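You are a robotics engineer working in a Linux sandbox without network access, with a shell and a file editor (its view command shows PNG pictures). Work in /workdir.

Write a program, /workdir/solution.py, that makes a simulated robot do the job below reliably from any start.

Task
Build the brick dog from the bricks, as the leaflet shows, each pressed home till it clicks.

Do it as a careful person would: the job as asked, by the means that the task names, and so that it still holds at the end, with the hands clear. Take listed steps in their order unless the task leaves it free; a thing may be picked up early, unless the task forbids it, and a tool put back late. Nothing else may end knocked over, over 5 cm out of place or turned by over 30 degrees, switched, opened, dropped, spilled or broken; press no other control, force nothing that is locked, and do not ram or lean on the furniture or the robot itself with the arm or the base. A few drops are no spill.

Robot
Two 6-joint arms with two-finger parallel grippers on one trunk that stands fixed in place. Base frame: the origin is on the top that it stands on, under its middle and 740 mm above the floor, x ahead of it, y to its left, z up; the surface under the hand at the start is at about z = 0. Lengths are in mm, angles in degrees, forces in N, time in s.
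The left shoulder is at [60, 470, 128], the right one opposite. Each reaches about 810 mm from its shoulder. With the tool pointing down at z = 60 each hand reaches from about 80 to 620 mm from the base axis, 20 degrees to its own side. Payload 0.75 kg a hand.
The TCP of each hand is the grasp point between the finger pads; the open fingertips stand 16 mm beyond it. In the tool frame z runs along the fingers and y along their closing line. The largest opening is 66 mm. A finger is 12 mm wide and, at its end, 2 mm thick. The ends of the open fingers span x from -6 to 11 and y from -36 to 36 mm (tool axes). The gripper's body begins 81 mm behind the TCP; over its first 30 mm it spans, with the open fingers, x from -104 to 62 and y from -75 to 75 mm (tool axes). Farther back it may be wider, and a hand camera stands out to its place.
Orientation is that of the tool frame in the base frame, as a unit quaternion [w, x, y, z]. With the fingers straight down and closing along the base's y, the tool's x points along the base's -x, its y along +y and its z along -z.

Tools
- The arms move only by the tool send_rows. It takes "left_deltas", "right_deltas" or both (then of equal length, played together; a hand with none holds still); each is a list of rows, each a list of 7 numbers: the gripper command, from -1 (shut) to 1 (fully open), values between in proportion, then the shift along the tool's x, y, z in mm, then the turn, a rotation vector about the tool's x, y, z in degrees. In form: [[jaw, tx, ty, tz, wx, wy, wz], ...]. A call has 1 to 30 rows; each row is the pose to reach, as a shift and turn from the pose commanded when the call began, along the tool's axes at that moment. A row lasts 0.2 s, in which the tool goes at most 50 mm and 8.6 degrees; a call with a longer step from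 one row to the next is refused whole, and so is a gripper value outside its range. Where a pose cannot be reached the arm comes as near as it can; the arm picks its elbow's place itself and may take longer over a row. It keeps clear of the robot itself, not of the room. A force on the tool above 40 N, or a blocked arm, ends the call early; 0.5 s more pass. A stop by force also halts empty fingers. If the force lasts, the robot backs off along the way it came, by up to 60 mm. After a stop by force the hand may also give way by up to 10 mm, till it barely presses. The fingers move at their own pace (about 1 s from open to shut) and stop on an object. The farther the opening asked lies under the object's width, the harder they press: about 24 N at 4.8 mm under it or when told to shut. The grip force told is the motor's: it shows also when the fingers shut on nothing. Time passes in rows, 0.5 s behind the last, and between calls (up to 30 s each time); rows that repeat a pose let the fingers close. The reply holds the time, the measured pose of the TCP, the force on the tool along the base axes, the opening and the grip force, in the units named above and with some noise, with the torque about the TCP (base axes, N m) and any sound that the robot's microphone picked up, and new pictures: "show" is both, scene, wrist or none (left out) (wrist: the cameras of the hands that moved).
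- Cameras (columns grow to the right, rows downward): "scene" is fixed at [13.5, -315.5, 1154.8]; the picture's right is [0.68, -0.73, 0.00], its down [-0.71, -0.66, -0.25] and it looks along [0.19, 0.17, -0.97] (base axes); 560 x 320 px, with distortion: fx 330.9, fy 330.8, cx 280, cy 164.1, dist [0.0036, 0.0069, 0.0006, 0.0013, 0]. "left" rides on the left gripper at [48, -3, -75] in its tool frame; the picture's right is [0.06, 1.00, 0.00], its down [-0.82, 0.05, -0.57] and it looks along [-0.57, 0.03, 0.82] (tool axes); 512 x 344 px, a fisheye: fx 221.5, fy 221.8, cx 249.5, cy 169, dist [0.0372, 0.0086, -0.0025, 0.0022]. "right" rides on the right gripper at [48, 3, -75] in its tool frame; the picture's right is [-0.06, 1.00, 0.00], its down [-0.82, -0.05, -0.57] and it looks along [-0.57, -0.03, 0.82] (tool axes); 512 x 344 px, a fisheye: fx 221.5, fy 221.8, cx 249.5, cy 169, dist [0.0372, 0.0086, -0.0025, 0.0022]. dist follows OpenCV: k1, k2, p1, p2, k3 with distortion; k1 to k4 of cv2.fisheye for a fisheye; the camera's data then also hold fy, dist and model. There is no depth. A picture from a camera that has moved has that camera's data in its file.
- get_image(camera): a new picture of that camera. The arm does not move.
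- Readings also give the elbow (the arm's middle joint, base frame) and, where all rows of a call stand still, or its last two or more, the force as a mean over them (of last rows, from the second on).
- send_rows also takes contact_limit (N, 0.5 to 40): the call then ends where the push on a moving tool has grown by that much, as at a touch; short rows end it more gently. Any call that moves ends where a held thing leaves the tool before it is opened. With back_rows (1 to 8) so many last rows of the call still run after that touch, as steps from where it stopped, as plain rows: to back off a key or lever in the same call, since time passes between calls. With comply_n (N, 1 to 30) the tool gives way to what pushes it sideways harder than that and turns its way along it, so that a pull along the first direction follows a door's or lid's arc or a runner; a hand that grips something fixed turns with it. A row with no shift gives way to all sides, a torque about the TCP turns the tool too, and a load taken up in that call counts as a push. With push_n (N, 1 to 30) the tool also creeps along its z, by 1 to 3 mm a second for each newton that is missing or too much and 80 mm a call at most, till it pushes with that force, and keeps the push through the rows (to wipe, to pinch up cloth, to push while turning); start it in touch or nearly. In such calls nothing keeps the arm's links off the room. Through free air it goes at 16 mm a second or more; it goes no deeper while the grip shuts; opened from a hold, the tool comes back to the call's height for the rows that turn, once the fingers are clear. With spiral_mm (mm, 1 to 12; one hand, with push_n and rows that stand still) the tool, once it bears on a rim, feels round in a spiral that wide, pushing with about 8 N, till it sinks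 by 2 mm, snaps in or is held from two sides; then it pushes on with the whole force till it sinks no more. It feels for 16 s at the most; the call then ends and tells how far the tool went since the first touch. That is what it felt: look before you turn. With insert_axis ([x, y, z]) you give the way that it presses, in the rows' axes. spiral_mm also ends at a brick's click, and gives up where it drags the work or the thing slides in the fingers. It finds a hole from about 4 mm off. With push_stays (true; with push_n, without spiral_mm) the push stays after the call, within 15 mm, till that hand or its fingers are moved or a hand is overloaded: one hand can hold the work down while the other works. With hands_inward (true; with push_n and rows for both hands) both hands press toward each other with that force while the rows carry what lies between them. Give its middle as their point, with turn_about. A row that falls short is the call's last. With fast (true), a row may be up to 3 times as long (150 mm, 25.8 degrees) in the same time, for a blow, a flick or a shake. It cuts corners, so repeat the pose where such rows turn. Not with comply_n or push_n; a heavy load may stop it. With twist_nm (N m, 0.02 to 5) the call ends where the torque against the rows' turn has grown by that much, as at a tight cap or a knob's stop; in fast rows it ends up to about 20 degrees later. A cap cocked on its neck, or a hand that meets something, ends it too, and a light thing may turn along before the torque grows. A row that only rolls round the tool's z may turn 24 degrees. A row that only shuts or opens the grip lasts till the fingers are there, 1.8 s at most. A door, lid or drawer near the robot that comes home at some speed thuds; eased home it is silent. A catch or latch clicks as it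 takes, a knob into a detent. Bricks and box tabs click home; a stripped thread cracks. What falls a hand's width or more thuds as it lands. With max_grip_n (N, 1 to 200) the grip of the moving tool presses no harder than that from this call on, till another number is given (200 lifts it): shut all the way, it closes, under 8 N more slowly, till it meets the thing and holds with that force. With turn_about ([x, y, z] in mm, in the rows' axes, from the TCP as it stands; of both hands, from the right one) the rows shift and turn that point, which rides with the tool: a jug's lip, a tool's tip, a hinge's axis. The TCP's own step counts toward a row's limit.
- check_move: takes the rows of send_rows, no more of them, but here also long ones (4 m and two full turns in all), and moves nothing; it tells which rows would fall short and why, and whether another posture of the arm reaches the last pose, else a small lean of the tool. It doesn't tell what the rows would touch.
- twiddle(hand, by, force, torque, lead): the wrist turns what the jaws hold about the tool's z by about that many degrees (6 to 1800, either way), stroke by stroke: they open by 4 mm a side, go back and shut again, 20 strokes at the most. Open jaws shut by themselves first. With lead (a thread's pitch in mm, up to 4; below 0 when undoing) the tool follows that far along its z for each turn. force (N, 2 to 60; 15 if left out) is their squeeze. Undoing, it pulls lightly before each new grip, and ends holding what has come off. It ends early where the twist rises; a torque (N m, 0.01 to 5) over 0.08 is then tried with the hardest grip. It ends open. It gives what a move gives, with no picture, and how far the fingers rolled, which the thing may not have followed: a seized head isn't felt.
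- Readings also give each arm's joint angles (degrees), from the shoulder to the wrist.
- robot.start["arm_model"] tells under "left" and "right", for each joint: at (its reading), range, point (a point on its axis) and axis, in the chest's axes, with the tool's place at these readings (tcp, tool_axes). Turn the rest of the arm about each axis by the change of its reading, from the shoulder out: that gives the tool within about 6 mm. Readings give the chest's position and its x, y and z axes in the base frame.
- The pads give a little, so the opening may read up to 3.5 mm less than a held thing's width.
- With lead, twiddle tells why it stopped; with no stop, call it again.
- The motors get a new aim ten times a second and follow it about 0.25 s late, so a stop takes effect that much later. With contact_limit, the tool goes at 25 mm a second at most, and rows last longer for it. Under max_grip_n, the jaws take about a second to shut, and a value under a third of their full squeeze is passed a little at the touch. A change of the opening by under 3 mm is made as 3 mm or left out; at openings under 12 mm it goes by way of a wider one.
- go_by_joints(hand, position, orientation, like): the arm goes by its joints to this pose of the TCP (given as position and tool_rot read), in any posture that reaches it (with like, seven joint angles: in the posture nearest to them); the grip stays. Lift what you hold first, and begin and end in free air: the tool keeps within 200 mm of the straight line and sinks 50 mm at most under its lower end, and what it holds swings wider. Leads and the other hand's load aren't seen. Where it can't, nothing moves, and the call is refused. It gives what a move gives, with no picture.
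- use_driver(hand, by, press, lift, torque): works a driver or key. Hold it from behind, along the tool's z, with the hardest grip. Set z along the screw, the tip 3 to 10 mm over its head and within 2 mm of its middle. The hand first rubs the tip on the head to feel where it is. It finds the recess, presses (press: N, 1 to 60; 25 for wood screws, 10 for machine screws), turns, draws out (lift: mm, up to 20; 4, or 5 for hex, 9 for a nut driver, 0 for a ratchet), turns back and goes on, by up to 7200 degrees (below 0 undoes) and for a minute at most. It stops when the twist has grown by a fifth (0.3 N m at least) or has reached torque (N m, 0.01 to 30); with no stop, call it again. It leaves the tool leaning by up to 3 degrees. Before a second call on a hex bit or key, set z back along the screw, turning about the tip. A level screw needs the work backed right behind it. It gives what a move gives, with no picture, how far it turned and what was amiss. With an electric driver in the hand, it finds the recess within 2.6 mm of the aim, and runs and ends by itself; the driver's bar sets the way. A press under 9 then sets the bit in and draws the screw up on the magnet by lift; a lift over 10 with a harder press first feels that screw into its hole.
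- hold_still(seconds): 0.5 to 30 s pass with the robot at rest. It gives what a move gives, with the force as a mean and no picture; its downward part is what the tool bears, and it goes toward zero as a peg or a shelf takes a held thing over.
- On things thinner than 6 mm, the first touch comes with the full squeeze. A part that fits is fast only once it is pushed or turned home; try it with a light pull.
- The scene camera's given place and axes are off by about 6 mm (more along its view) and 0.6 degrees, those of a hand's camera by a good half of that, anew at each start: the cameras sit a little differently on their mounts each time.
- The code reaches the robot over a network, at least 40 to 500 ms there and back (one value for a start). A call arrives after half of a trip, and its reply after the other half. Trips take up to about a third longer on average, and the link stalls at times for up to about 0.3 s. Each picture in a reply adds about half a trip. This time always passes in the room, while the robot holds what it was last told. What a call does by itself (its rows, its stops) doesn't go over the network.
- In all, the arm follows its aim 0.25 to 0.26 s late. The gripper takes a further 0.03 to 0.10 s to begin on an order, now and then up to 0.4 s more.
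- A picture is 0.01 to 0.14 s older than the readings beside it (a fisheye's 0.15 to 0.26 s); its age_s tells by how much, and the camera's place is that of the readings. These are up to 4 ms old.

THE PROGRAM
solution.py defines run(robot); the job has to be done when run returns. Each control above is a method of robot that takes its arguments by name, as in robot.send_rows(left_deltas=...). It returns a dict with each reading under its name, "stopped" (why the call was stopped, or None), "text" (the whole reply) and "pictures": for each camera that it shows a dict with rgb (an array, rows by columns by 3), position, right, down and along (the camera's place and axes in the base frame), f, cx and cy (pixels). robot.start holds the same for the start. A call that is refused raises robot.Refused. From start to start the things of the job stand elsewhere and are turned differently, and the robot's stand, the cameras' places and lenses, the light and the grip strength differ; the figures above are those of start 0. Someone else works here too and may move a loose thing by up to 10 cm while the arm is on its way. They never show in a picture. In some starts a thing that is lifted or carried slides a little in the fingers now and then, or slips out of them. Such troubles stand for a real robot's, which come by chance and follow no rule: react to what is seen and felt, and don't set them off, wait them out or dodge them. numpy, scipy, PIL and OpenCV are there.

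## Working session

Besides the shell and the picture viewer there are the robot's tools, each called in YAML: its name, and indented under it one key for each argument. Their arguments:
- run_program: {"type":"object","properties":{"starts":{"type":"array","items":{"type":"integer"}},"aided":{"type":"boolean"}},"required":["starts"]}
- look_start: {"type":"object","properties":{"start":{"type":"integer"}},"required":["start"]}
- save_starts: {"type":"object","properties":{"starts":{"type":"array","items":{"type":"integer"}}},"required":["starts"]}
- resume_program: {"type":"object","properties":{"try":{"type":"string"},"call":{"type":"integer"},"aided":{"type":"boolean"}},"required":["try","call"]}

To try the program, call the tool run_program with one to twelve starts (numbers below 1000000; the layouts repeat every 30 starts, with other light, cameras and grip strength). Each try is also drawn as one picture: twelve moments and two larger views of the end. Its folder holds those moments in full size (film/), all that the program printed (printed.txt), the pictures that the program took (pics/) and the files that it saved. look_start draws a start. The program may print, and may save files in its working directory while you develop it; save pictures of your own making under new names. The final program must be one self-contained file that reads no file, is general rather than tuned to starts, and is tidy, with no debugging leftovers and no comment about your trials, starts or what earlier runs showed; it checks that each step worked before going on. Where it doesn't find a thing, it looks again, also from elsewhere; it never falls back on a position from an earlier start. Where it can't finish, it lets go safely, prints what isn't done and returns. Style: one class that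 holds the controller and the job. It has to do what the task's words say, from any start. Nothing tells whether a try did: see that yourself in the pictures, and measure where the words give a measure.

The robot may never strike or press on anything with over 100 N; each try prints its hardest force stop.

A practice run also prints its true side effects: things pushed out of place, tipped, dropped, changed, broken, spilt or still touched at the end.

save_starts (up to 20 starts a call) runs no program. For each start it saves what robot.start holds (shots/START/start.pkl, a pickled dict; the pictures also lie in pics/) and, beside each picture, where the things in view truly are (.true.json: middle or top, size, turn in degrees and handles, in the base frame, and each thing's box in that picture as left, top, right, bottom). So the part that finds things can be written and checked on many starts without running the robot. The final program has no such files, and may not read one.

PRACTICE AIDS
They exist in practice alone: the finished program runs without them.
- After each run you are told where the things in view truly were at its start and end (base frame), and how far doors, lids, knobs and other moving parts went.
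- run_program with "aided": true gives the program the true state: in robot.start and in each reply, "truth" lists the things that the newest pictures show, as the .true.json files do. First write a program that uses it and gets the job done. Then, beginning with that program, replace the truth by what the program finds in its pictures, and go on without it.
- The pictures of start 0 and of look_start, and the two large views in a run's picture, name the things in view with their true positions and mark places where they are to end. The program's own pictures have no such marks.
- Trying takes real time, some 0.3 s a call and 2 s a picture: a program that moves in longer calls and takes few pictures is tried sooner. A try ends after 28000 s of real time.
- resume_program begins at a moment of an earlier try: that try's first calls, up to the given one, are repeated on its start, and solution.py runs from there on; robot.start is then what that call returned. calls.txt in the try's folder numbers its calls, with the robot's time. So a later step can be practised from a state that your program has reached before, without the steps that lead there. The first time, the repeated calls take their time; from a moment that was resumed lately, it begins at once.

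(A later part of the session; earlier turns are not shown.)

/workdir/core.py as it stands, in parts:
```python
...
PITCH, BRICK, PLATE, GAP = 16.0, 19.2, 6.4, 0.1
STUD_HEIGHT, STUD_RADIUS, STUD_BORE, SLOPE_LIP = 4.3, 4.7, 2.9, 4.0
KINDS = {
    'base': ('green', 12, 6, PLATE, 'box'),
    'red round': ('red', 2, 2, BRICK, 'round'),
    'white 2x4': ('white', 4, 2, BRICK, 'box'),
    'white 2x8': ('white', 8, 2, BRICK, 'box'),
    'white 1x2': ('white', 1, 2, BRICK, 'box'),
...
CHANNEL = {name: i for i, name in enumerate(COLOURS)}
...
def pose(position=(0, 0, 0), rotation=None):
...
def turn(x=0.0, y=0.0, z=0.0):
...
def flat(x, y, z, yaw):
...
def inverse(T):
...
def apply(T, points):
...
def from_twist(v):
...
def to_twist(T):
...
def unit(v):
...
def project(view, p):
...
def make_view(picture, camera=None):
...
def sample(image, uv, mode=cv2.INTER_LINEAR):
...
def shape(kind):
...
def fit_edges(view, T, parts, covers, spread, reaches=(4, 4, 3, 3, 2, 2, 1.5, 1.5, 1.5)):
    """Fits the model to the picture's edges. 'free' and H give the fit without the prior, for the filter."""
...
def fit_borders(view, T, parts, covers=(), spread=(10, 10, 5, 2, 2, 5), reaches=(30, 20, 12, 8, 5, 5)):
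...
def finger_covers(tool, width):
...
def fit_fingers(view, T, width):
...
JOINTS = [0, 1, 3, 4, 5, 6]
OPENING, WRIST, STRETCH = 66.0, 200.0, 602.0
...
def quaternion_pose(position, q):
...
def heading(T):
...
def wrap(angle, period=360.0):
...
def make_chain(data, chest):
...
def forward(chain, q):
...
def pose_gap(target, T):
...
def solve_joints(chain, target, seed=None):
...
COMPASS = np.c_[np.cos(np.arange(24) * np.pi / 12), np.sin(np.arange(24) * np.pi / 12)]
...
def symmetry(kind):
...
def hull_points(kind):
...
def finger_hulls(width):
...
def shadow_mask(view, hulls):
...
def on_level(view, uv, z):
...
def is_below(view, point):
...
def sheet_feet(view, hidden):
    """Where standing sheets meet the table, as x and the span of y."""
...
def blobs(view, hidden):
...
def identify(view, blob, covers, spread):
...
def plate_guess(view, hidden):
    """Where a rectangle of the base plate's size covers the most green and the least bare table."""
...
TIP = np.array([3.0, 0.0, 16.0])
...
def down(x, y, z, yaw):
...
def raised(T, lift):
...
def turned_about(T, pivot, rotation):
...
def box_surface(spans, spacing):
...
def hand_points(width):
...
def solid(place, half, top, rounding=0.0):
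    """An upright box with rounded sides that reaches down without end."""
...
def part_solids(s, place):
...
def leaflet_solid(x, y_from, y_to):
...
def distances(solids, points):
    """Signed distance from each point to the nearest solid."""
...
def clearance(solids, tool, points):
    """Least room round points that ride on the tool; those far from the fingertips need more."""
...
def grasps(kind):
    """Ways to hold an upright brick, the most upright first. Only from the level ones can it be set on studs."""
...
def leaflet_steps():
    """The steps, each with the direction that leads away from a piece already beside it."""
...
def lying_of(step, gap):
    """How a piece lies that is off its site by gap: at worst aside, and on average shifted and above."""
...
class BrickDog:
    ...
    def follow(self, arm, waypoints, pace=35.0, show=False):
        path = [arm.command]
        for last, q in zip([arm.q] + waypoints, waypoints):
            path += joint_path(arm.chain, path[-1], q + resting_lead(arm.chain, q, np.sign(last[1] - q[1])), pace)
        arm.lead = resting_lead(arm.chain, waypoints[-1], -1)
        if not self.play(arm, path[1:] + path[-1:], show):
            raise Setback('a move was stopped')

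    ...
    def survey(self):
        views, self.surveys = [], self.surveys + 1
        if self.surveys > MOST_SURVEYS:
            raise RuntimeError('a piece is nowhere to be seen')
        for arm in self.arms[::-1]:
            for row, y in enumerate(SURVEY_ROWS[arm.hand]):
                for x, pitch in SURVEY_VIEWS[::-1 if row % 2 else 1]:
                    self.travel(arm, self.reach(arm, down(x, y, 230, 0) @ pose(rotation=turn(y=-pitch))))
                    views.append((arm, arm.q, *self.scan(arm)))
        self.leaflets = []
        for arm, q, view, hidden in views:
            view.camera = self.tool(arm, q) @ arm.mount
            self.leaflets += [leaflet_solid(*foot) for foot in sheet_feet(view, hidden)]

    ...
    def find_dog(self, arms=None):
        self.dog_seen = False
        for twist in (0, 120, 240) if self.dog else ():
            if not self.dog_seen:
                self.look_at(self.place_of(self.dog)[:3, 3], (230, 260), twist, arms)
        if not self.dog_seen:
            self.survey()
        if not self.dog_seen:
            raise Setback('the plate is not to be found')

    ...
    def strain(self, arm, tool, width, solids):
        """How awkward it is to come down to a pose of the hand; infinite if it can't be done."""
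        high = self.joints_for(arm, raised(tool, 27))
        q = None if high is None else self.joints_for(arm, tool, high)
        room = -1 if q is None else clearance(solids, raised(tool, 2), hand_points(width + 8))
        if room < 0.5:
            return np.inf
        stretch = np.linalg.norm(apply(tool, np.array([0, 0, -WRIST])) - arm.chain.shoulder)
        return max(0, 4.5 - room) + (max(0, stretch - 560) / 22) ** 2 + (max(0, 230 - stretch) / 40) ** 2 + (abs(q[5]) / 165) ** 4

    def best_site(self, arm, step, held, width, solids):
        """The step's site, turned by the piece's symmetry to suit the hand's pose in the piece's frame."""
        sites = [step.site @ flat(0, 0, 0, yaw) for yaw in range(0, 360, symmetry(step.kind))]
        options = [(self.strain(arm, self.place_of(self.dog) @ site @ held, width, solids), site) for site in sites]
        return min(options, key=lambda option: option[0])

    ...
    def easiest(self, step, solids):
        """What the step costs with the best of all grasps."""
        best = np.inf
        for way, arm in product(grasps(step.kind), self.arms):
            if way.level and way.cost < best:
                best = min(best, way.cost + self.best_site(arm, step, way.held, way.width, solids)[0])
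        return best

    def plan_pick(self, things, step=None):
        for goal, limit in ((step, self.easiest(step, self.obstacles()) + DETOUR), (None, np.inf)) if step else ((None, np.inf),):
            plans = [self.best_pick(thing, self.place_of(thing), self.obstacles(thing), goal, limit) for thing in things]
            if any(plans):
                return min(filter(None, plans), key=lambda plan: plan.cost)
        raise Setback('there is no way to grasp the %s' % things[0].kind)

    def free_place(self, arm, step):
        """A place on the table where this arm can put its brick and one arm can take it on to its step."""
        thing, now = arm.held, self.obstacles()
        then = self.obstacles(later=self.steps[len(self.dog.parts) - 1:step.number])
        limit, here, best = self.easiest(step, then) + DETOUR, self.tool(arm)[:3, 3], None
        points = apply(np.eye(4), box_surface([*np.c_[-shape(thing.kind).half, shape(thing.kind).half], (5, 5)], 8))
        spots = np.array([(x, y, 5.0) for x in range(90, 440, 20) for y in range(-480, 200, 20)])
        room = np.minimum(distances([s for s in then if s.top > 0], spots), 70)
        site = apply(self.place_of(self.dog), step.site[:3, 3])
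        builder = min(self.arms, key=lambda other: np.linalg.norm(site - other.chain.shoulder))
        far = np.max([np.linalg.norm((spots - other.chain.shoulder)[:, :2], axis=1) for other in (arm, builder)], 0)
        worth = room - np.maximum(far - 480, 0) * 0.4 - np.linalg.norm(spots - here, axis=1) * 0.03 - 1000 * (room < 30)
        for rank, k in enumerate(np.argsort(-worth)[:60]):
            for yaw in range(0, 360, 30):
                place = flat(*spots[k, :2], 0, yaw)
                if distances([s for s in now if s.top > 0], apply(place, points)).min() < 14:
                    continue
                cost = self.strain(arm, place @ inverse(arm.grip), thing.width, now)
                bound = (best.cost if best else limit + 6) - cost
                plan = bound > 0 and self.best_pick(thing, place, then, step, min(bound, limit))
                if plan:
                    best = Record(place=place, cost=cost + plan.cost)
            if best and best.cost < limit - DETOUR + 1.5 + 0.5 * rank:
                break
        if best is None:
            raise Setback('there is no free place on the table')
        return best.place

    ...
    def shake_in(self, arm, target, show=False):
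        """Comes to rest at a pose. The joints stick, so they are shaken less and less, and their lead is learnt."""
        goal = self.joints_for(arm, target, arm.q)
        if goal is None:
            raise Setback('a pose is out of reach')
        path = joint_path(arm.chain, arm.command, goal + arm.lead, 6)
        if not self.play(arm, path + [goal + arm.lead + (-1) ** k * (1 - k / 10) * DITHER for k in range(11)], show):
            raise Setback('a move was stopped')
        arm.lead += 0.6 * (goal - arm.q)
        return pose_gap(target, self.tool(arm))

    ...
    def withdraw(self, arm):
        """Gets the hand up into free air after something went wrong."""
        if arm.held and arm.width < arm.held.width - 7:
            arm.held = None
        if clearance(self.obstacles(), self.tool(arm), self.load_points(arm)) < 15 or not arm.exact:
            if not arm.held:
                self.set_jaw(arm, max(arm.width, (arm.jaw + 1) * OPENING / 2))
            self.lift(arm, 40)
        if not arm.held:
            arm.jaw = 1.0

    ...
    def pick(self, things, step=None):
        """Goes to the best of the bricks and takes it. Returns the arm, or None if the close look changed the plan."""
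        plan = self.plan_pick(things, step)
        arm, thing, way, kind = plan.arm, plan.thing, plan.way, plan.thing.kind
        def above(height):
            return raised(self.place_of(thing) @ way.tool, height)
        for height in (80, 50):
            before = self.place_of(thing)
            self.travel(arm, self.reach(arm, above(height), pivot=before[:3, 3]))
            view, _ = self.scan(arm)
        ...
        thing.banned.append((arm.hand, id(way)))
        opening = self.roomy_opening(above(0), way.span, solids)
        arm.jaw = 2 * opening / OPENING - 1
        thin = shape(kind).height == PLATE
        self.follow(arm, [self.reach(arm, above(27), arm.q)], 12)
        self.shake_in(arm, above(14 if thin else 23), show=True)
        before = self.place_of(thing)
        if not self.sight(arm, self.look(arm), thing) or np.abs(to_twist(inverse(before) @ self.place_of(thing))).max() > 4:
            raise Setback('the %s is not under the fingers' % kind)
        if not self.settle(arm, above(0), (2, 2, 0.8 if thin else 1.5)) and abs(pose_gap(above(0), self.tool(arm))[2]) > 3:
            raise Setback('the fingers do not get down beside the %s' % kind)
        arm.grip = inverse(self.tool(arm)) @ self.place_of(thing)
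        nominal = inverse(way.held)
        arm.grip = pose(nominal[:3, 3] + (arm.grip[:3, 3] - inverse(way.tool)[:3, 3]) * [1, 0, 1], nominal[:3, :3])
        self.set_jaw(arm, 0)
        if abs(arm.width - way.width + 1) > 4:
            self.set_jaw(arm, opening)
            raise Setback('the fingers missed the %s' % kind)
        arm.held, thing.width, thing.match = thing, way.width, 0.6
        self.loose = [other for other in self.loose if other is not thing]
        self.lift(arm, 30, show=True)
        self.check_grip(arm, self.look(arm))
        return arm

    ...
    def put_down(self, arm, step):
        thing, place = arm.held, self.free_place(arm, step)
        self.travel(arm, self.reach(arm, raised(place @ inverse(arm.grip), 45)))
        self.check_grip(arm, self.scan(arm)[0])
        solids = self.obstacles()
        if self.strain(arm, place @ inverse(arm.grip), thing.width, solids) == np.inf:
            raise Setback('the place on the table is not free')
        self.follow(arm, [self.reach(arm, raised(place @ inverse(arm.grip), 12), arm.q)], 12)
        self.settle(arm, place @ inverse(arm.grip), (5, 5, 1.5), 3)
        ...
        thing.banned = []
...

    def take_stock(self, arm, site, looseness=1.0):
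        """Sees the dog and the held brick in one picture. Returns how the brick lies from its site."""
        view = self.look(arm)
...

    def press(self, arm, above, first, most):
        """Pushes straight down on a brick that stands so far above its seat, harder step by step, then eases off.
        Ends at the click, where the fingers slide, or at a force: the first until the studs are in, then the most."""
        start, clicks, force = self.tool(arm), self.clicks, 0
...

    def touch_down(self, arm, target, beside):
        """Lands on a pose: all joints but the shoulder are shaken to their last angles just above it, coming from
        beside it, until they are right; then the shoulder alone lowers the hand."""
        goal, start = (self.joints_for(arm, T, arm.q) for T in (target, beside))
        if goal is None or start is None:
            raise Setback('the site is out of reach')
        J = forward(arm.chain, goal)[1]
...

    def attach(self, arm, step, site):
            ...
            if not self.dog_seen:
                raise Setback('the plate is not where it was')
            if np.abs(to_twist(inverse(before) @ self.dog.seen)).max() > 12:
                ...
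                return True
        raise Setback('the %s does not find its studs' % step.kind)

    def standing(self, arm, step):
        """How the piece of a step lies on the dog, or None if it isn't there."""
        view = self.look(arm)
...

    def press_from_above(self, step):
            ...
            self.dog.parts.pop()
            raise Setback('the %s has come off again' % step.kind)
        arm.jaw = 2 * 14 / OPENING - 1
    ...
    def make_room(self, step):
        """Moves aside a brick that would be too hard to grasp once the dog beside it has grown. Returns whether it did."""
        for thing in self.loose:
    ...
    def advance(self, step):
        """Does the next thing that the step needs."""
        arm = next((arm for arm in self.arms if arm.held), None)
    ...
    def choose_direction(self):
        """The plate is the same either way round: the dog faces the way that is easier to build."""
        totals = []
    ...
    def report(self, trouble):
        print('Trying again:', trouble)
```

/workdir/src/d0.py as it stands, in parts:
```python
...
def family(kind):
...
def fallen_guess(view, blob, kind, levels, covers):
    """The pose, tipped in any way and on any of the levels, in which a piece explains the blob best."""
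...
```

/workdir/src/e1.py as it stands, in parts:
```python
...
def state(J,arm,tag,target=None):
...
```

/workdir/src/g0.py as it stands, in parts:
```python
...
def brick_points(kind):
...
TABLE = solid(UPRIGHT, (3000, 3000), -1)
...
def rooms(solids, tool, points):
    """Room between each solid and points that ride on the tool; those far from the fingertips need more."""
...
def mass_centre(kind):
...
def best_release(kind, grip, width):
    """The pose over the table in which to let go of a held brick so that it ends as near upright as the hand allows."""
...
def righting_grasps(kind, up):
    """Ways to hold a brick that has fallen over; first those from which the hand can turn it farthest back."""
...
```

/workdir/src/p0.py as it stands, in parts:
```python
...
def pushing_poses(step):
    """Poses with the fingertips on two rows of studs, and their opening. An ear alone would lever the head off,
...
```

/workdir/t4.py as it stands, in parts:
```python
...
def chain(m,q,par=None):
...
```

```bash
cd /workdir && cat > src/j0.py <<'E'

# The soft arms. An arm's errors: six joint offsets, the sag of two joints, and a twist each at the tool and at the base.

ARM_SPREAD = np.array([1.5, 1.5, 1.5, 2, 2, 2.5, 1, 1, 0.7, 0.7, 0.7, 0.2, 0.2, 0.3, 2, 2, 2, 0.4, 0.4, 0.5])
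ARM_DRIFT = np.r_[0.03, 0.03, 0.04, 0.06, 0.06, 0.06, np.zeros(8), 0.15, 0.15, 0.15, 0, 0, 0]
SIGHT_NOISE = np.diag(np.array([0.15, 0.15, 0.3, 0.12, 0.12, 0.08]) ** 2)
DITHER = np.array([0.3, 0, 0.8, 0.5, 0.5, 0.5])
STIFFNESS = np.array([4900, 4900, 4900, 2500, 2500, 2500])  # N mm per degree
DETOUR = 4.0  # what it is worth, in the planner's costs, to save putting a brick down and taking it anew
MOST_ROWS, MOST_SURVEYS, MOST_ATTEMPTS = 22, 8, 30
SURVEY_ROWS = {'left': (110, 340), 'right': (-110, -320, -500)}
SURVEY_VIEWS = ((290, 6), (330, 24), (230, -8), (230, -30))

def bend(chain, q, errors):
    out = q + errors[:6]
    out[1:3] += errors[6:8] * forward(chain, q)[1][2, 1:3] * 180 / np.pi / 400
    return out

def true_tool(chain, q, errors):
    return from_twist(errors[14:]) @ forward(chain, bend(chain, q, errors))[0] @ from_twist(errors[8:14])

def slopes(function, x, step=0.01):
    y = function(x)
    return np.array([(function(x + d) - y) / step for d in np.eye(len(x)) * step]).T

def resting_lead(chain, q, rising=0):
    """How far the command has to lead the joints to bear the arm's weight, and the shoulder's friction going up or down."""
    lever = np.abs(forward(chain, q)[1][2, 1:3]) * 180 / np.pi
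    return np.array([0, -0.0022 * lever[0] * (1 + 0.55 * rising), -0.0013 * lever[1], 0, 0, 0])

def joint_path(chain, start, goal, pace):
    motions = [forward(chain, q)[1] @ (goal - start) for q in (start, goal)]
    gap, twist = (max(np.linalg.norm(motion[part]) for motion in motions) for part in (slice(3), slice(3, 6)))
    count = int(np.ceil(max(gap / pace, twist / min(7.5, pace / 2)) - 1e-3))
    return list(np.linspace(start, goal, count + 1)[1:])

class Setback(Exception):
    """Something that another attempt may put right."""

class Defeat(Exception):
    """Something that further attempts will not put right."""

class BrickDog:
    """The controller and the job."""

    def __init__(self, robot):
        self.robot, self.steps = robot, leaflet_steps()
        self.state, self.cov = np.zeros(0), np.zeros((0, 0))
        self.dog, self.dog_seen, self.loose, self.fallen = None, False, [], None
        self.feet, self.fence, self.surveys = [], (0, 0), 0
        self.joints = self.sounds = self.pops = 0
        start = robot.start
        chest = pose(start['chest position'], Rotation.from_matrix(np.array(start['chest axes'], float).T).as_matrix())
        self.arms = [Record(hand=hand, side=side, chain=make_chain(start['arm_model'][hand], chest), jaw=1.0, q=None,
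                            held=None, exact=False, parked=False, slots=self.add_state(np.zeros(20), ARM_SPREAD))
                     for hand, side in (('left', 1), ('right', -1))]
        self.read(start)
        for arm in self.arms:
            view = make_view(start['pictures'][arm.hand])
            arm.mount = inverse(fit_fingers(view, inverse(view.camera) @ arm.reading, arm.width).T)
            arm.command = arm.q.copy()

    # Belief: one Kalman filter holds the errors of both arms and the places of all things.

    def add_state(self, values, spread):
        slots = len(self.state) + np.arange(len(values))
        self.state, self.cov = np.r_[self.state, values], np.pad(self.cov, (0, len(values)))
        self.cov[slots, slots] = np.square(spread)
        return slots

    def read(self, reply):
        """Takes in a reply's readings and sounds: a click makes a joint, a pop undoes one."""
        self.pictures = dict(reply.get('pictures') or {})
        heard = ' '.join(re.findall('heard:.*', reply['text']))
        clicks, pops = heard.count('click'), heard.count('pop')
        self.joints, self.sounds, self.pops = self.joints + clicks - pops, self.sounds + clicks + pops, self.pops + pops
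        for arm in self.arms:
            arm.reading = quaternion_pose(reply[arm.hand + '_position'], reply[arm.hand + '_tool_rot'])
            arm.width, arm.push = reply[arm.hand + '_grip_width'], reply[arm.hand + '_wrist_force'][2]
            told = np.array(reply[arm.hand + '_joint angles'], float)[JOINTS]
            q = solve_joints(arm.chain, arm.reading, told)
            q = told if q is None or np.abs(q - told).max() > 1 else q
            if arm.q is not None:
                self.cov[arm.slots, arm.slots] += ARM_DRIFT ** 2 * np.linalg.norm(q - arm.q) / 30
            arm.q = q

    def tool(self, arm, q=None):
        return true_tool(arm.chain, arm.q if q is None else q, self.state[arm.slots])

    def place_of(self, thing):
        """The thing's frame on the table."""
        x, y, yaw = self.state[thing.slots]
        return flat(x, y, 0, yaw)

    def pose_of(self, thing):
        """The brick's own frame, which differs from its place only where it lies askew."""
        return self.place_of(thing) @ thing.parts[0][1]

    def set_place(self, thing, place, spread=15.0):
        self.state[thing.slots] = [*place[:2, 3], heading(place)]
        self.cov[thing.slots], self.cov[:, thing.slots] = 0, 0
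        self.cov[thing.slots, thing.slots] = spread ** 2

    def set_askew(self, thing, T):
        self.set_place(thing, pose(apply(T, mass_centre(thing.kind))), 1.0)
        thing.askew, thing.parts = True, [(shape(thing.kind), inverse(self.place_of(thing)) @ T)]

    def new_thing(self, kind, place):
        thing = Record(kind=kind, parts=[(shape(kind), UPRIGHT)], slots=self.add_state(np.zeros(3), 1), askew=False,
                       known=False, fresh=False, noticed=False, votes={}, misfits={}, detail=0.0, looks=0, banned=set())
        self.set_place(thing, place)
        return thing

    def forget(self, thing):
        self.loose = [other for other in self.loose if other is not thing]

    def gap_to(self, thing, point):
        return np.linalg.norm(self.state[thing.slots[:2]] - point[:2])

    def prediction(self, arm, thing):
        """Where the camera should see the thing, and how that depends on the belief."""
        def seen(x):
            return inverse(true_tool(arm.chain, arm.q, x[:20]) @ arm.mount) @ flat(x[20], x[21], 0, x[22])
        slots = np.r_[arm.slots, thing.slots]
        T = seen(self.state[slots])
        A = slopes(lambda x: to_twist(inverse(T) @ seen(x)), self.state[slots])
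        return Record(T=T, A=A, slots=slots, S=A @ self.cov[np.ix_(slots, slots)] @ A.T)

    def update(self, arm, view, thing, fit):
        """Takes in a fitted pose. One far from the belief means that the thing was moved."""
        if thing.askew:
            self.set_askew(thing, view.camera @ fit.T @ thing.parts[0][1])
            return True
        before = self.state.copy(), self.cov.copy()
        for _ in range(2):
            expected = self.prediction(arm, thing)
            S = expected.S + 2 * np.linalg.inv(fit.H) + SIGHT_NOISE
            surprise = to_twist(inverse(expected.T) @ fit.free)
            if surprise @ np.linalg.solve(S, surprise) < 36:
                gain = self.cov[:, expected.slots] @ expected.A.T @ np.linalg.inv(S)
                self.state += gain @ surprise
                self.cov -= gain @ S @ gain.T
                view.camera = self.tool(arm) @ arm.mount
                thing.seen = view.camera @ fit.T
                return True
            self.set_place(thing, view.camera @ fit.T)
        self.state, self.cov = before
        return False

    # Seeing

    def look(self, arm):
        picture = self.pictures.pop(arm.hand, None) or self.robot.get_image(camera=arm.hand)['pictures'][arm.hand]
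        return make_view(picture, self.tool(arm) @ arm.mount)

    def covers(self, arm, T, thing=None):
        """What may hide a thing whose pose in the camera's frame is T, in the thing's frame."""
        tool = inverse(T) @ inverse(arm.mount)
        covers = finger_covers(tool, arm.width)
        if arm.held and arm.held is not thing:
            covers.append((shape(arm.held.kind), tool @ arm.grip))
        if self.dog and self.dog is not thing:
            dog = tool @ inverse(self.tool(arm)) @ self.place_of(self.dog)
            covers += [(s, dog @ place) for s, place in self.dog.parts[1:]]
        return covers

    def measure(self, arm, view, thing, T, slack=None):
        """Fits the thing from the pose T in the camera's frame; with slack (mm), also from where its colours lie."""
        upright = np.sqrt(np.diag(self.prediction(arm, thing).S)[2:5]) + [0.7, 0.4, 0.4] + 1.5 * thing.askew
        starts = [T]
        if slack is not None:
            starts.append(fit_borders(view, T, thing.parts, self.covers(arm, T, thing), (slack, slack, *upright, slack)).T)
        fits = [fit_edges(view, start, thing.parts, self.covers(arm, start, thing), (5, 5, *upright, 5)) for start in starts]
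        return max(fits, key=lambda fit: fit.match)

    def sight(self, arm, view, thing, looseness=0.1):
        """Finds a known thing near its believed place."""
        self.cov[thing.slots, thing.slots] += looseness ** 2
        expected = self.prediction(arm, thing)
        fit = self.measure(arm, view, thing, expected.T, 4 + 2 * np.sqrt(expected.S[0, 0] + expected.S[1, 1]))
        least = 40 if thing is not self.dog else 150 if fit.match > 0.5 else 300
        return fit.match > 0.35 and fit.count > least and self.update(arm, view, thing, fit)

    def check_grip(self, arm, view):
        """Measures how the brick sits in the fingers. It can slide and turn only between the pads."""
        if arm.width < arm.held.width - 6:
            self.lose(arm)
            raise Setback('the brick has left the fingers')
        s = shape(arm.held.kind)
        centre = pose(apply(arm.grip, UP * s.height / 2))
        parts = [(s, inverse(centre) @ arm.grip)]

        def fit_from(x, z, tilt, give):
            guess = centre @ pose((x, 0, z), turn(y=tilt))
            spread = (4 * give, 1, 4 * give, 1, 6 * give, 4 if s.form == 'round' else 1)
            return fit_edges(view, inverse(arm.mount) @ guess, parts, finger_covers(inverse(guess), arm.width), spread)
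        best = fit_from(0, 0, 0, 0.3)
        for wanted, margin, tilts in ((arm.held.match - 0.05, 0.025, (0, -12, 12)), (0.37, 0.1, range(-84, 85, 14))):
            if best.match < wanted:
                fits = [fit_from(x, z, tilt, 1) for x, z, tilt in product((0, -4, 4), (0, -3, 4), tilts)]
                other = max(fits, key=lambda fit: fit.match * (fit.count > 0.6 * best.count))
                best = other if other.match > best.match + margin else best
        arm.grip, arm.held.match = arm.mount @ best.T @ parts[0][1], best.match
        return best

    def hidden(self, arm, view, parts=()):
        """The pixels behind the fingers, the held brick and the given parts of the dog."""
        tool = self.tool(arm)
        hulls = [apply(tool, hull) for hull in finger_hulls(arm.width)]
        if arm.held:
            hulls.append(apply(tool @ arm.grip, hull_points(arm.held.kind)))
        return shadow_mask(view, hulls + [apply(self.place_of(self.dog) @ place, hull_points(s.kind)) for s, place in parts])

    def spot_dog(self, arm, view, looseness=0.1):
        if self.dog and is_below(view, self.place_of(self.dog)[:3, 3]) and self.sight(arm, view, self.dog, looseness):
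            return True
        guess = plate_guess(view, self.hidden(arm, view))
        if guess is None or guess.share < 0.3 or not is_below(view, np.array([guess.x, guess.y])):
            return False
        dog = self.dog or self.new_thing('base', flat(guess.x, guess.y, 0, guess.yaw))
        known = self.state[dog.slots[2]]
        yaw = known + wrap(guess.yaw - known, 180)
        fits = [self.measure(arm, view, dog, inverse(view.camera) @ flat(guess.x, guess.y, 0, yaw + half), 15)
                for half in (0, 180)[:len(dog.parts)]]
        fit = max(fits, key=lambda fit: fit.match)
        if fit.match > 0.35 and fit.count > 600 and self.update(arm, view, dog, fit):
            self.dog = dog
            return True
        return False

    def foot(self):
        """The leaflet's foot as x and the span of y, once a survey has found it."""
        feet = np.array(self.feet)
        return (feet[:, 0].min(), feet[:, 1].min(), feet[:, 2].max()) if self.feet else None

    def scan(self, arm):
        """Takes a picture and brings the list of loose bricks up to date."""
        view = self.look(arm)
        self.dog_seen |= self.spot_dog(arm, view)
        view.arm, view.hidden = arm, self.hidden(arm, view, self.dog.parts if self.dog else ())
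        for thing in self.loose:
            thing.fresh = thing.noticed = False
        for blob in sorted(blobs(view, view.hidden, self.foot()), key=lambda blob: blob.cut):
            self.note_blob(arm, view, blob)
        self.loose = [thing for thing in self.loose if thing.fresh or thing.askew or not self.is_gone(view, thing)]
        return view

    def is_gone(self, view, thing):
        place = self.place_of(thing)
        others = [body for other in self.loose if other is not thing and (other.fresh or other.known > thing.known)
                  for body in self.solids_of(other)]
        if distances(others + self.fixtures(), apply(place, UP[None] * 6)).min() < (0 if thing.known else 5):
            return True
        uv = project(view, apply(inverse(view.camera) @ place, box_surface([(-8, 8), (-8, 8), (6, 6)], 4)))
        in_view = sample(view.usable * (view.hidden == 0).astype(np.uint8), uv, cv2.INTER_NEAREST).all()
        if thing.noticed or not in_view or not is_below(view, place[:3, 3]):
            return False
        return sample(view.colour[CHANNEL['wood']], uv).mean() > 0.8

    def may_be_brick(self, view, centre):
        near = min(np.linalg.norm((centre - arm.chain.shoulder)[:2]) for arm in self.arms)
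        return is_below(view, centre) and centre[0] > -70 and near < 760 and distances(self.fixtures(), centre[None]).min() > 3

    def note_blob(self, arm, view, blob):
        centre, whole = on_level(view, blob.centre, 10)[0], blob.cut < 0.05
        if not self.may_be_brick(view, centre):
            return
        thing = min((t for t in self.loose if family(t.kind) == blob.colours and not (whole and t.fresh)),
                    key=lambda t: self.gap_to(t, centre), default=None)
        if thing is None or self.gap_to(thing, centre) > (28 if whole and thing.known and not thing.askew else 45):
            thing = self.new_thing(next(k for k in KINDS if KINDS[k][0] in blob.colours and KINDS[k][1] < 4), pose(centre))
            self.loose.append(thing)
        thing.noticed = True
        if not whole or thing.askew:
            return
        upright = np.sqrt(np.diag(self.prediction(arm, thing).S)[2:5]) + [1, 0.5, 0.5]
        guesses = identify(view, blob, self.covers(arm, inverse(view.camera)), (5, 5, *upright, 5))
        detail = view.K[0, 0] / np.linalg.norm(centre - view.camera[:3, 3])
        thing.detail = max(thing.detail, detail)
        thing.misfits = {kind: min(misfit, thing.misfits.get(kind, np.inf)) for kind, misfit in blob.misfits.items()}
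        for kind in {g.kind for g in guesses}:
            lag = guesses[0].score - max(g.score for g in guesses if g.kind == kind)
            thing.votes[kind] = thing.votes.get(kind, 0) + detail ** 4 * np.exp(-2 * lag)
        best = next((g for g in guesses if g.kind == max(thing.votes, key=thing.votes.get)), None)
        if best is None:
            return
        offset = self.state[thing.slots[2]] - heading(best.place)
        place = best.place @ flat(0, 0, 0, offset - wrap(offset, symmetry(best.kind)))
        if not thing.known or thing.kind != best.kind:
            thing.kind, thing.parts, thing.known = best.kind, [(shape(best.kind), UPRIGHT)], True
            self.set_place(thing, place)
        fit = self.measure(arm, view, thing, inverse(view.camera) @ place)
        thing.fresh = fit.count > 0 and self.update(arm, view, thing, fit)

    # Room to move

    def fixtures(self):
        """The table, the camera's pole, the arms' bases and the leaflet."""
        solids = [TABLE, solid(UPRIGHT, (27, 27), 2000, 27), solid(UPRIGHT, (48, 48), 50, 48)]
        for arm in self.arms:
            solids += [solid(flat(*arm.chain.shoulder[:2], 0, yaw), (100, 41), 15) for yaw in (0, 45, 90, 135)]
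            solids += [solid(flat(*arm.chain.shoulder[:2], 0, 0), (r, r), top, r) for r, top in ((66, 70), (52, 170))]
        return solids + [leaflet_solid(*foot) for foot in self.feet]

    def solids_of(self, thing):
        return [body for s, part in thing.parts for body in part_solids(s, self.place_of(thing) @ part)]

    def obstacles(self, skip=None, later=()):
        """Everything that the hand has to stay clear of, with the given steps already built, and a fence round the work."""
        things = [thing for thing in self.loose if thing is not skip and thing.detail > 0] + [self.dog] * bool(self.dog)
        solids = [body for thing in things for body in self.solids_of(thing)]
        solids += [body for step in later for body in part_solids(shape(step.kind), self.place_of(self.dog) @ step.site)]
        known = np.array([(450, -520)] + [self.state[t.slots[:2]] for t in self.loose + things[-1:] if t.known or t is self.dog])
        self.fence = max(self.fence[0], known[:, 0].max() + 85), min(self.fence[1], known[:, 1].min() - 85)
        solids.append(solid(pose((self.fence[0] + 500, 0, 0)), (500, 3000), 2000))
        solids.append(solid(pose((0, self.fence[1] - 500, 0)), (3000, 500), 2000))
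        return solids + self.fixtures()

    def joints_for(self, arm, target, seed=None):
        errors = self.state[arm.slots]
        target = inverse(from_twist(errors[14:])) @ target @ inverse(from_twist(errors[8:14]))
        if np.linalg.norm(apply(target, -WRIST * UP) - arm.chain.shoulder) > STRETCH:
            return None
        bent = solve_joints(arm.chain, target, seed)
        if bent is None:
            return None
        q = bent - errors[:6]
        q += bent - bend(arm.chain, q, errors)
        return q if (q > arm.chain.limits[:, 0] + 2.5).all() and (q < arm.chain.limits[:, 1] - 2.5).all() else None

    def allowed(self, arm, target, heights=(0,)):
        """Near its own base, asks whether the arm may go to a pose and so far above it, with a little to spare."""
        inward = (arm.chain.shoulder - target[:3, 3]) * [1, 1, 0]
        for height in heights if np.linalg.norm(inward) < 215 else ():
            q = self.joints_for(arm, pose(4 * unit(inward) + height * UP) @ target)
            if q is None:
                return False
            row = to_twist(inverse(forward(arm.chain, arm.command)[0]) @ forward(arm.chain, q)[0])
            if 'no clear posture' in self.robot.check_move(**{arm.hand + '_deltas': [[arm.jaw, *row.tolist()]]})['text']:
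                return False
        return True

    def reach(self, arm, target, seed=None, pivot=None):
        """Joints for the target, leaning about the pivot as far as the arm's length makes it necessary."""
        pivot = target[:3, 3] if pivot is None else pivot
        outward = unit((pivot - arm.chain.shoulder) * [1, 1, 0])
        for lean in range(0, 46, 3):
            q = self.joints_for(arm, turned_about(target, pivot, turn(*np.cross(outward, UP) * lean)), seed)
            if q is not None:
                return q
        raise Setback('a pose is out of reach')

    # Moving

    def play(self, arm, path, show=False):
        """Sends joint poses as rows. Returns False if the call was cut short."""
        for first in range(0, len(path), MOST_ROWS):
            part = path[first:first + MOST_ROWS]
            back = inverse(forward(arm.chain, arm.command)[0])
            rows = [[arm.jaw, *to_twist(back @ forward(arm.chain, q)[0]).tolist()] for q in part]
            pictures = 'wrist' if show and first + MOST_ROWS >= len(path) else 'none'
            reply = self.robot.send_rows(**{arm.hand + '_deltas': rows}, show=pictures)
            self.read(reply)
            arm.command, arm.parked = part[-1].copy(), False
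            if reply['stopped'] or 'out of reach' in reply['text']:
                arm.command, arm.exact = arm.q.copy(), False
                if arm.held and 'left the tool' in reply['text']:
                    self.lose(arm)
                    raise Setback('the brick has slipped out of the fingers')
                return False
        return True

    def synchronise(self, arm):
        """After a stop the commanded pose is known only roughly; a move by joints sets it anew."""
        q = arm.q + resting_lead(arm.chain, arm.q)
        T = forward(arm.chain, q)[0]
        x, y, z, w = Rotation.from_matrix(T[:3, :3]).as_quat().tolist()
        self.read(self.robot.go_by_joints(hand=arm.hand, position=T[:3, 3].tolist(), orientation=[w, x, y, z],
                                          like=np.insert(q, 2, 0).tolist()))
        arm.command, arm.exact = q, True

    def follow(self, arm, waypoints, pace=35.0, show=False):
        path = [arm.command]
        for last, q in zip([arm.q] + waypoints, waypoints):
            path += joint_path(arm.chain, path[-1], q + resting_lead(arm.chain, q, np.sign(last[1] - q[1])), pace)
        arm.lead = resting_lead(arm.chain, waypoints[-1], -1)
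        if not self.play(arm, path[1:] + path[-1:], show):
            raise Setback('a move was stopped')

    def load_points(self, arm):
        points = hand_points(max(arm.width, (arm.jaw + 1) * OPENING / 2))
        return np.vstack([points, apply(arm.grip, brick_points(arm.held.kind))]) if arm.held else points

    def via(self, arm, q, height, radius=(0, 999)):
        """The pose of q, raised to a height and drawn to a distance from the shoulder."""
        T = self.tool(arm, q)
        out = (T[:3, 3] - arm.chain.shoulder) * [1, 1, 0]
        shift = unit(out) * (np.clip(np.linalg.norm(out), *radius) - np.linalg.norm(out)) + max(0, height - T[2, 3]) * UP
        return self.reach(arm, pose(shift) @ T, q)

    def route(self, arm, goal):
        """The lowest way to the goal with room to spare, so that whatever slips falls only a little."""
        def room(q):
            return rooms(solids, self.tool(arm, q), points)

        def shortfalls(waypoints, wanted):
            path = [q for a, b in zip(waypoints, waypoints[1:]) for q in joint_path(arm.chain, a, b, 25)] + waypoints[-1:]
            least = np.min([room(q) for q in path], 0)
            return (wanted - least).max(), (np.minimum(wanted, 3) - least).max()
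        solids, points, best = self.obstacles(), self.load_points(arm), None
        at_ends = [np.minimum(room(q) - 2, 20) for q in (arm.q, goal)]
        on_high = np.minimum(np.min([room(self.via(arm, q, 200)) for q in (arm.q, goal)], 0) - 2, 20)
        for height in (65, 90, 120, 150, 180, 210, 240):
            up, back = ([q] + [self.via(arm, q, h) for h in (height / 2 + 10, height)] for q in (arm.q, goal))
            ends = shortfalls(up, at_ends[0]), shortfalls(back, at_ends[1])
            for radius in ((0, 999), (230, 420), (280, 320)):
                over = [up[-1]] + [self.via(arm, q, height, radius) for q in (arm.q, goal)] + [back[-1]]
                short, danger = np.max([*ends, shortfalls(over, on_high)], 0)
                if best is None or short + 3 * max(danger, 0) < best.cost - 1:
                    best = Record(cost=short + 3 * max(danger, 0), danger=danger, waypoints=up[1:] + over[1:3] + back[::-1])
                if best.cost <= 1:
                    return best.waypoints
        if best.danger > 5:
            raise Setback('there is no free way')
        return best.waypoints

    def travel(self, arm, goal, show=True):
        for other in self.arms:
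            if other is not arm:
                self.park(other)
        self.go(arm, goal, show)

    def go(self, arm, goal, show=False):
        self.follow(arm, self.route(arm, goal), 28.0 if arm.held else 40.0, show and arm.exact)
        if not arm.exact:
            self.synchronise(arm)

    def park(self, arm):
        if not arm.parked:
            self.go(arm, self.reach(arm, down(280, 450 * arm.side, 230, 0)))
            arm.parked = True

E
cat > src/j1.py <<'E'
    # Searching

    def survey(self):
        """Looks over the whole table with both hands."""
        views, self.surveys = [], self.surveys + 1
        if self.surveys > MOST_SURVEYS:
            raise Defeat('a piece is nowhere to be seen')
        for arm in self.arms[::-1]:
            for row, y in enumerate(SURVEY_ROWS[arm.hand]):
                for x, pitch in SURVEY_VIEWS[::-1 if row % 2 else 1]:
                    self.travel(arm, self.reach(arm, down(x, y, 230, 0) @ pose(rotation=turn(y=-pitch))))
                    views.append((self.scan(arm), arm.q))
        for view, q in views:
            view.camera = self.tool(view.arm, q) @ view.arm.mount
        self.feet, self.fence = [foot for view, _ in views for foot in sheet_feet(view, view.hidden)], (0, 0)
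        self.loose = [t for t in self.loose if t.askew or distances(self.fixtures(), apply(self.place_of(t), UP[None] * 6)).min() > 0]

    def look_at(self, centre, heights, twist=0, arms=None):
        """Takes a hand over a point and scans from there. Returns the view, or None if no hand gets there."""
        solids = self.obstacles()
        arms = arms or sorted(self.arms, key=lambda arm: np.linalg.norm(centre - arm.chain.shoulder))
        for arm, height, offset in product(arms, heights, (0, 45, -45, 90, -90, 135, -135, 180)):
            bearing = np.degrees(np.arctan2(*(centre - arm.chain.shoulder)[1::-1]))
            try:
                q = self.reach(arm, down(*centre[:2], height, bearing + offset + twist) @ pose((-10, 0, 0)), pivot=centre)
                if clearance(solids, self.tool(arm, q), self.load_points(arm)) > 12 and self.allowed(arm, self.tool(arm, q)):
                    self.travel(arm, q)
                    return self.scan(arm)
            except Setback:
                self.withdraw(arm)
        return None

    def find(self, kind):
        """Loose bricks of a kind. Looks closer, and then everywhere again, as long as there is none."""
        def promise(thing):
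            distance = self.gap_to(thing, self.place_of(self.dog)[:3, 3])
            return -thing.misfits.get(kind, 3.5) - 2.5 * thing.looks - distance / 300 - 3 * thing.known * thing.detail ** 2
        for least in (-6, -9):
            for _ in range(15):
                found = [thing for thing in self.loose if thing.known and thing.kind == kind]
                if found:
                    return found
                doubtful = max((thing for thing in self.loose if family(thing.kind) == family(kind)), key=promise, default=None)
                if doubtful is None or promise(doubtful) < least:
                    break
                doubtful.looks += 1
                self.look_at(self.place_of(doubtful)[:3, 3], (105, 140, 180, 230), 100 * (doubtful.looks - 1))
            if least == -6:
                self.survey()
        sure = [thing for thing in self.loose if thing.known and thing.fresh]
        self.note_fall(kind, self.place_of(self.dog)[:3, 3], sure)
        raise Setback('the %s stands nowhere on the table' % kind)

    def find_dog(self, arms=None):
        self.dog_seen = False
        for twist in (0, 120, 240) if self.dog else ():
            if not self.dog_seen:
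                self.look_at(self.place_of(self.dog)[:3, 3], (230, 260), twist, arms)
        if not self.dog_seen:
            self.survey()
        if not self.dog_seen:
            raise Setback('the plate is not to be found')

    def note_fall(self, kind, point, others=None):
        """Notes that a brick lies somewhere near a point, and which things are not it."""
        others = [thing for thing in self.loose if thing.detail > 0] if others is None else others
        self.fallen = Record(kind=kind, point=point * [1, 1, 0], others=others, ruled_out=[])

    def lose(self, arm):
        self.note_fall(arm.held.kind, self.tool(arm)[:3, 3])
        arm.held = None

    def spot_fallen(self, view, near, radius):
        """The best guess for the fallen brick among the patches of its colour that nothing else accounts for."""
        kind, dog, guesses = self.fallen.kind, self.place_of(self.dog), []
        hidden = cv2.dilate(self.hidden(view.arm, view, self.dog.parts[1:]), np.ones((5, 5), np.uint8))
        covers = self.covers(view.arm, inverse(view.camera))
        for blob in blobs(view, hidden, self.foot(), [family(kind)]):
            centre = on_level(view, blob.centre, 10)[0]
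            area = blob.area * (np.linalg.norm(centre - view.camera[:3, 3]) / view.K[0, 0]) ** 2
            if (area < 150 or np.linalg.norm((centre - near)[:2]) > radius or not self.may_be_brick(view, centre)
                    or any(self.gap_to(thing, centre) < 12 for thing in self.fallen.others)):
                continue
            levels = {0.0} | {place[2, 3] + s.height + STUD_HEIGHT for s, place in self.dog.parts if distances(
                part_solids(s, dog @ place), on_level(view, blob.centre, place[2, 3] + s.height + 10)).min() < 18}
            guess = fallen_guess(view, blob, kind, sorted(levels), covers)
            rivals = [g.score for g in identify(view, blob, covers, (5, 5, 2, 1, 1, 5)) if g.kind != kind]
            if guess and guess.fit.match > 0.3 and guess.score > max(rivals, default=0):
                guess.middle = apply(guess.place, mass_centre(kind))
                guesses += [guess] * all(np.linalg.norm(guess.middle - point) > 15 for point in self.fallen.ruled_out)
        return max(guesses, key=lambda guess: guess.score, default=None)

    def hunt(self):
        """Finds the brick that fell, however it has come to lie: from high up first, and then from close by."""
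        point = self.fallen.point
        spots = [np.array([x, y, 0.0]) for x in (130, 290, 450) for y in range(-540, 400, 180)]
        for count, spot in enumerate([point] * 3 + sorted(spots, key=lambda spot: np.linalg.norm(spot - point))):
            view = self.look_at(spot, (170, 200, 230, 260), 120 * count * (count < 3))
            guess = view and self.spot_fallen(view, spot, 400)
            if guess is None:
                continue
            closer = []
            for twist in (0, 120, 240):
                view = self.look_at(guess.middle, guess.middle[2] + np.array([85, 115, 150, 190]), twist)
                closer += filter(None, [view and self.spot_fallen(view, guess.middle, 60)])
                best = max(closer, key=lambda other: other.fit.match, default=None)
                if best and best.fit.match > (0.52, 0.46, 0.4)[twist // 120]:
                    return self.adopt(best)
            self.fallen.ruled_out.append(guess.middle)
        raise Defeat('the %s is nowhere to be seen' % self.fallen.kind)

    def adopt(self, guess):
        """Enters the fallen brick as found, on the table or wherever it lies."""
        others, self.fallen, step = self.fallen.others, None, self.steps[len(self.dog.parts) - 1]
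        self.loose = [thing for thing in self.loose if any(thing is other for other in others)
                      or family(thing.kind) != family(guess.kind) or self.gap_to(thing, guess.middle) > 30]
        site = self.place_of(self.dog) @ step.site
        gaps = [inverse(site @ flat(0, 0, 0, yaw)) @ guess.place for yaw in range(0, 360, symmetry(step.kind))]
        if guess.kind == step.kind and any(lying_of(step.kind, site, gap).aside < 1.5 and abs(gap[2, 3]) < 4 for gap in gaps):
            self.dog.parts.append((shape(step.kind), step.site))
            return
        thing = self.new_thing(guess.kind, guess.place)
        thing.known, thing.detail, thing.votes = True, 1.0, {guess.kind: 10.0}
        if guess.place[2, 2] < 0.997 or guess.place[2, 3] > 5:
            self.set_askew(thing, guess.place)
        self.loose.append(thing)

    # Planning

    def strain(self, arm, tool, width, solids):
        """How awkward it is to come down to a pose of the hand; infinite if it can't be done."""
        high = self.joints_for(arm, raised(tool, 27))
        q = None if high is None else self.joints_for(arm, tool, high)
        room = -1 if q is None else clearance(solids, raised(tool, 2), hand_points(width + 8))
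        if room < 0.5:
            return np.inf
        stretch = np.linalg.norm(apply(tool, -WRIST * UP) - arm.chain.shoulder)
        return max(0, 4.5 - room) + (max(0, stretch - 560) / 22) ** 2 + (max(0, 230 - stretch) / 40) ** 2 + (abs(q[5]) / 165) ** 4

    def best_site(self, arm, step, held, width, solids):
        """The step's site, turned by the piece's symmetry to suit the hand's pose in the piece's frame."""
        sites = [step.site @ flat(0, 0, 0, yaw) for yaw in range(0, 360, symmetry(step.kind))]
        options = [(self.strain(arm, self.place_of(self.dog) @ site @ held, width, solids), site) for site in sites]
        return min(options, key=lambda option: option[0])

    def best_pick(self, thing, solids, step=None, limit=np.inf, place=None):
        """The easiest grasp of a brick, or of it at another place; with a step, one that also sets it there."""
        best, banned = None, thing.banned if place is None else set()
        place = self.pose_of(thing) if place is None else place
        for way, arm in product(grasps(thing.kind) if place[2, 2] > 0.8 else righting_grasps(thing.kind, place[2, :3]), self.arms):
            if way.cost >= limit or (step and not way.level) or (arm.hand, way.key) in banned:
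                continue
            cost = way.cost + self.strain(arm, place @ way.tool, way.span, solids)
            if step and cost < limit:
                cost += self.best_site(arm, step, way.held, way.width, solids)[0]
            if cost < limit and not self.allowed(arm, place @ way.tool, (0, 50, 80)):
                banned.add((arm.hand, way.key))
            elif cost < limit:
                best, limit = Record(thing=thing, arm=arm, way=way, cost=cost), cost
        return best

    def easiest(self, step, solids):
        """What the step costs with the best of all grasps."""
        best = np.inf
        for way, arm in product(grasps(step.kind), self.arms):
            if way.level and way.cost < best:
                best = min(best, way.cost + self.best_site(arm, step, way.held, way.width, solids)[0])
        return best

    def allowance(self, step, solids):
        """What the step may cost before it is better to put the brick down and take it anew."""
        return self.easiest(step, solids) + DETOUR * (1 + step.relays)

    def plan_pick(self, things, step=None):
        for goal in (step, None) if step else (None,):
            limit = self.allowance(goal, self.obstacles()) if goal else np.inf
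            plans = [self.best_pick(thing, self.obstacles(thing), goal, limit) for thing in things]
            if any(plans):
                return min(filter(None, plans), key=lambda plan: plan.cost)
        for thing in things:
            thing.banned = set()
        self.look_at(self.place_of(things[0])[:3, 3], (140, 180, 230), 50 * things[0].looks)
        things[0].looks += 1
        raise Setback('there is no way to grasp the %s' % things[0].kind)

    def free_place(self, arm, step, lie):
        """A place on the table where this arm can put its brick and one arm can take it on to its step."""
        thing, now = arm.held, self.obstacles()
        then = self.obstacles(later=self.steps[len(self.dog.parts) - 1:step.number])
        limit, best = min(self.allowance(step, then), 30), None
        spots = np.array([(x, y, 5.0) for x in range(90, 440, 20) for y in range(-480, 180, 20)])
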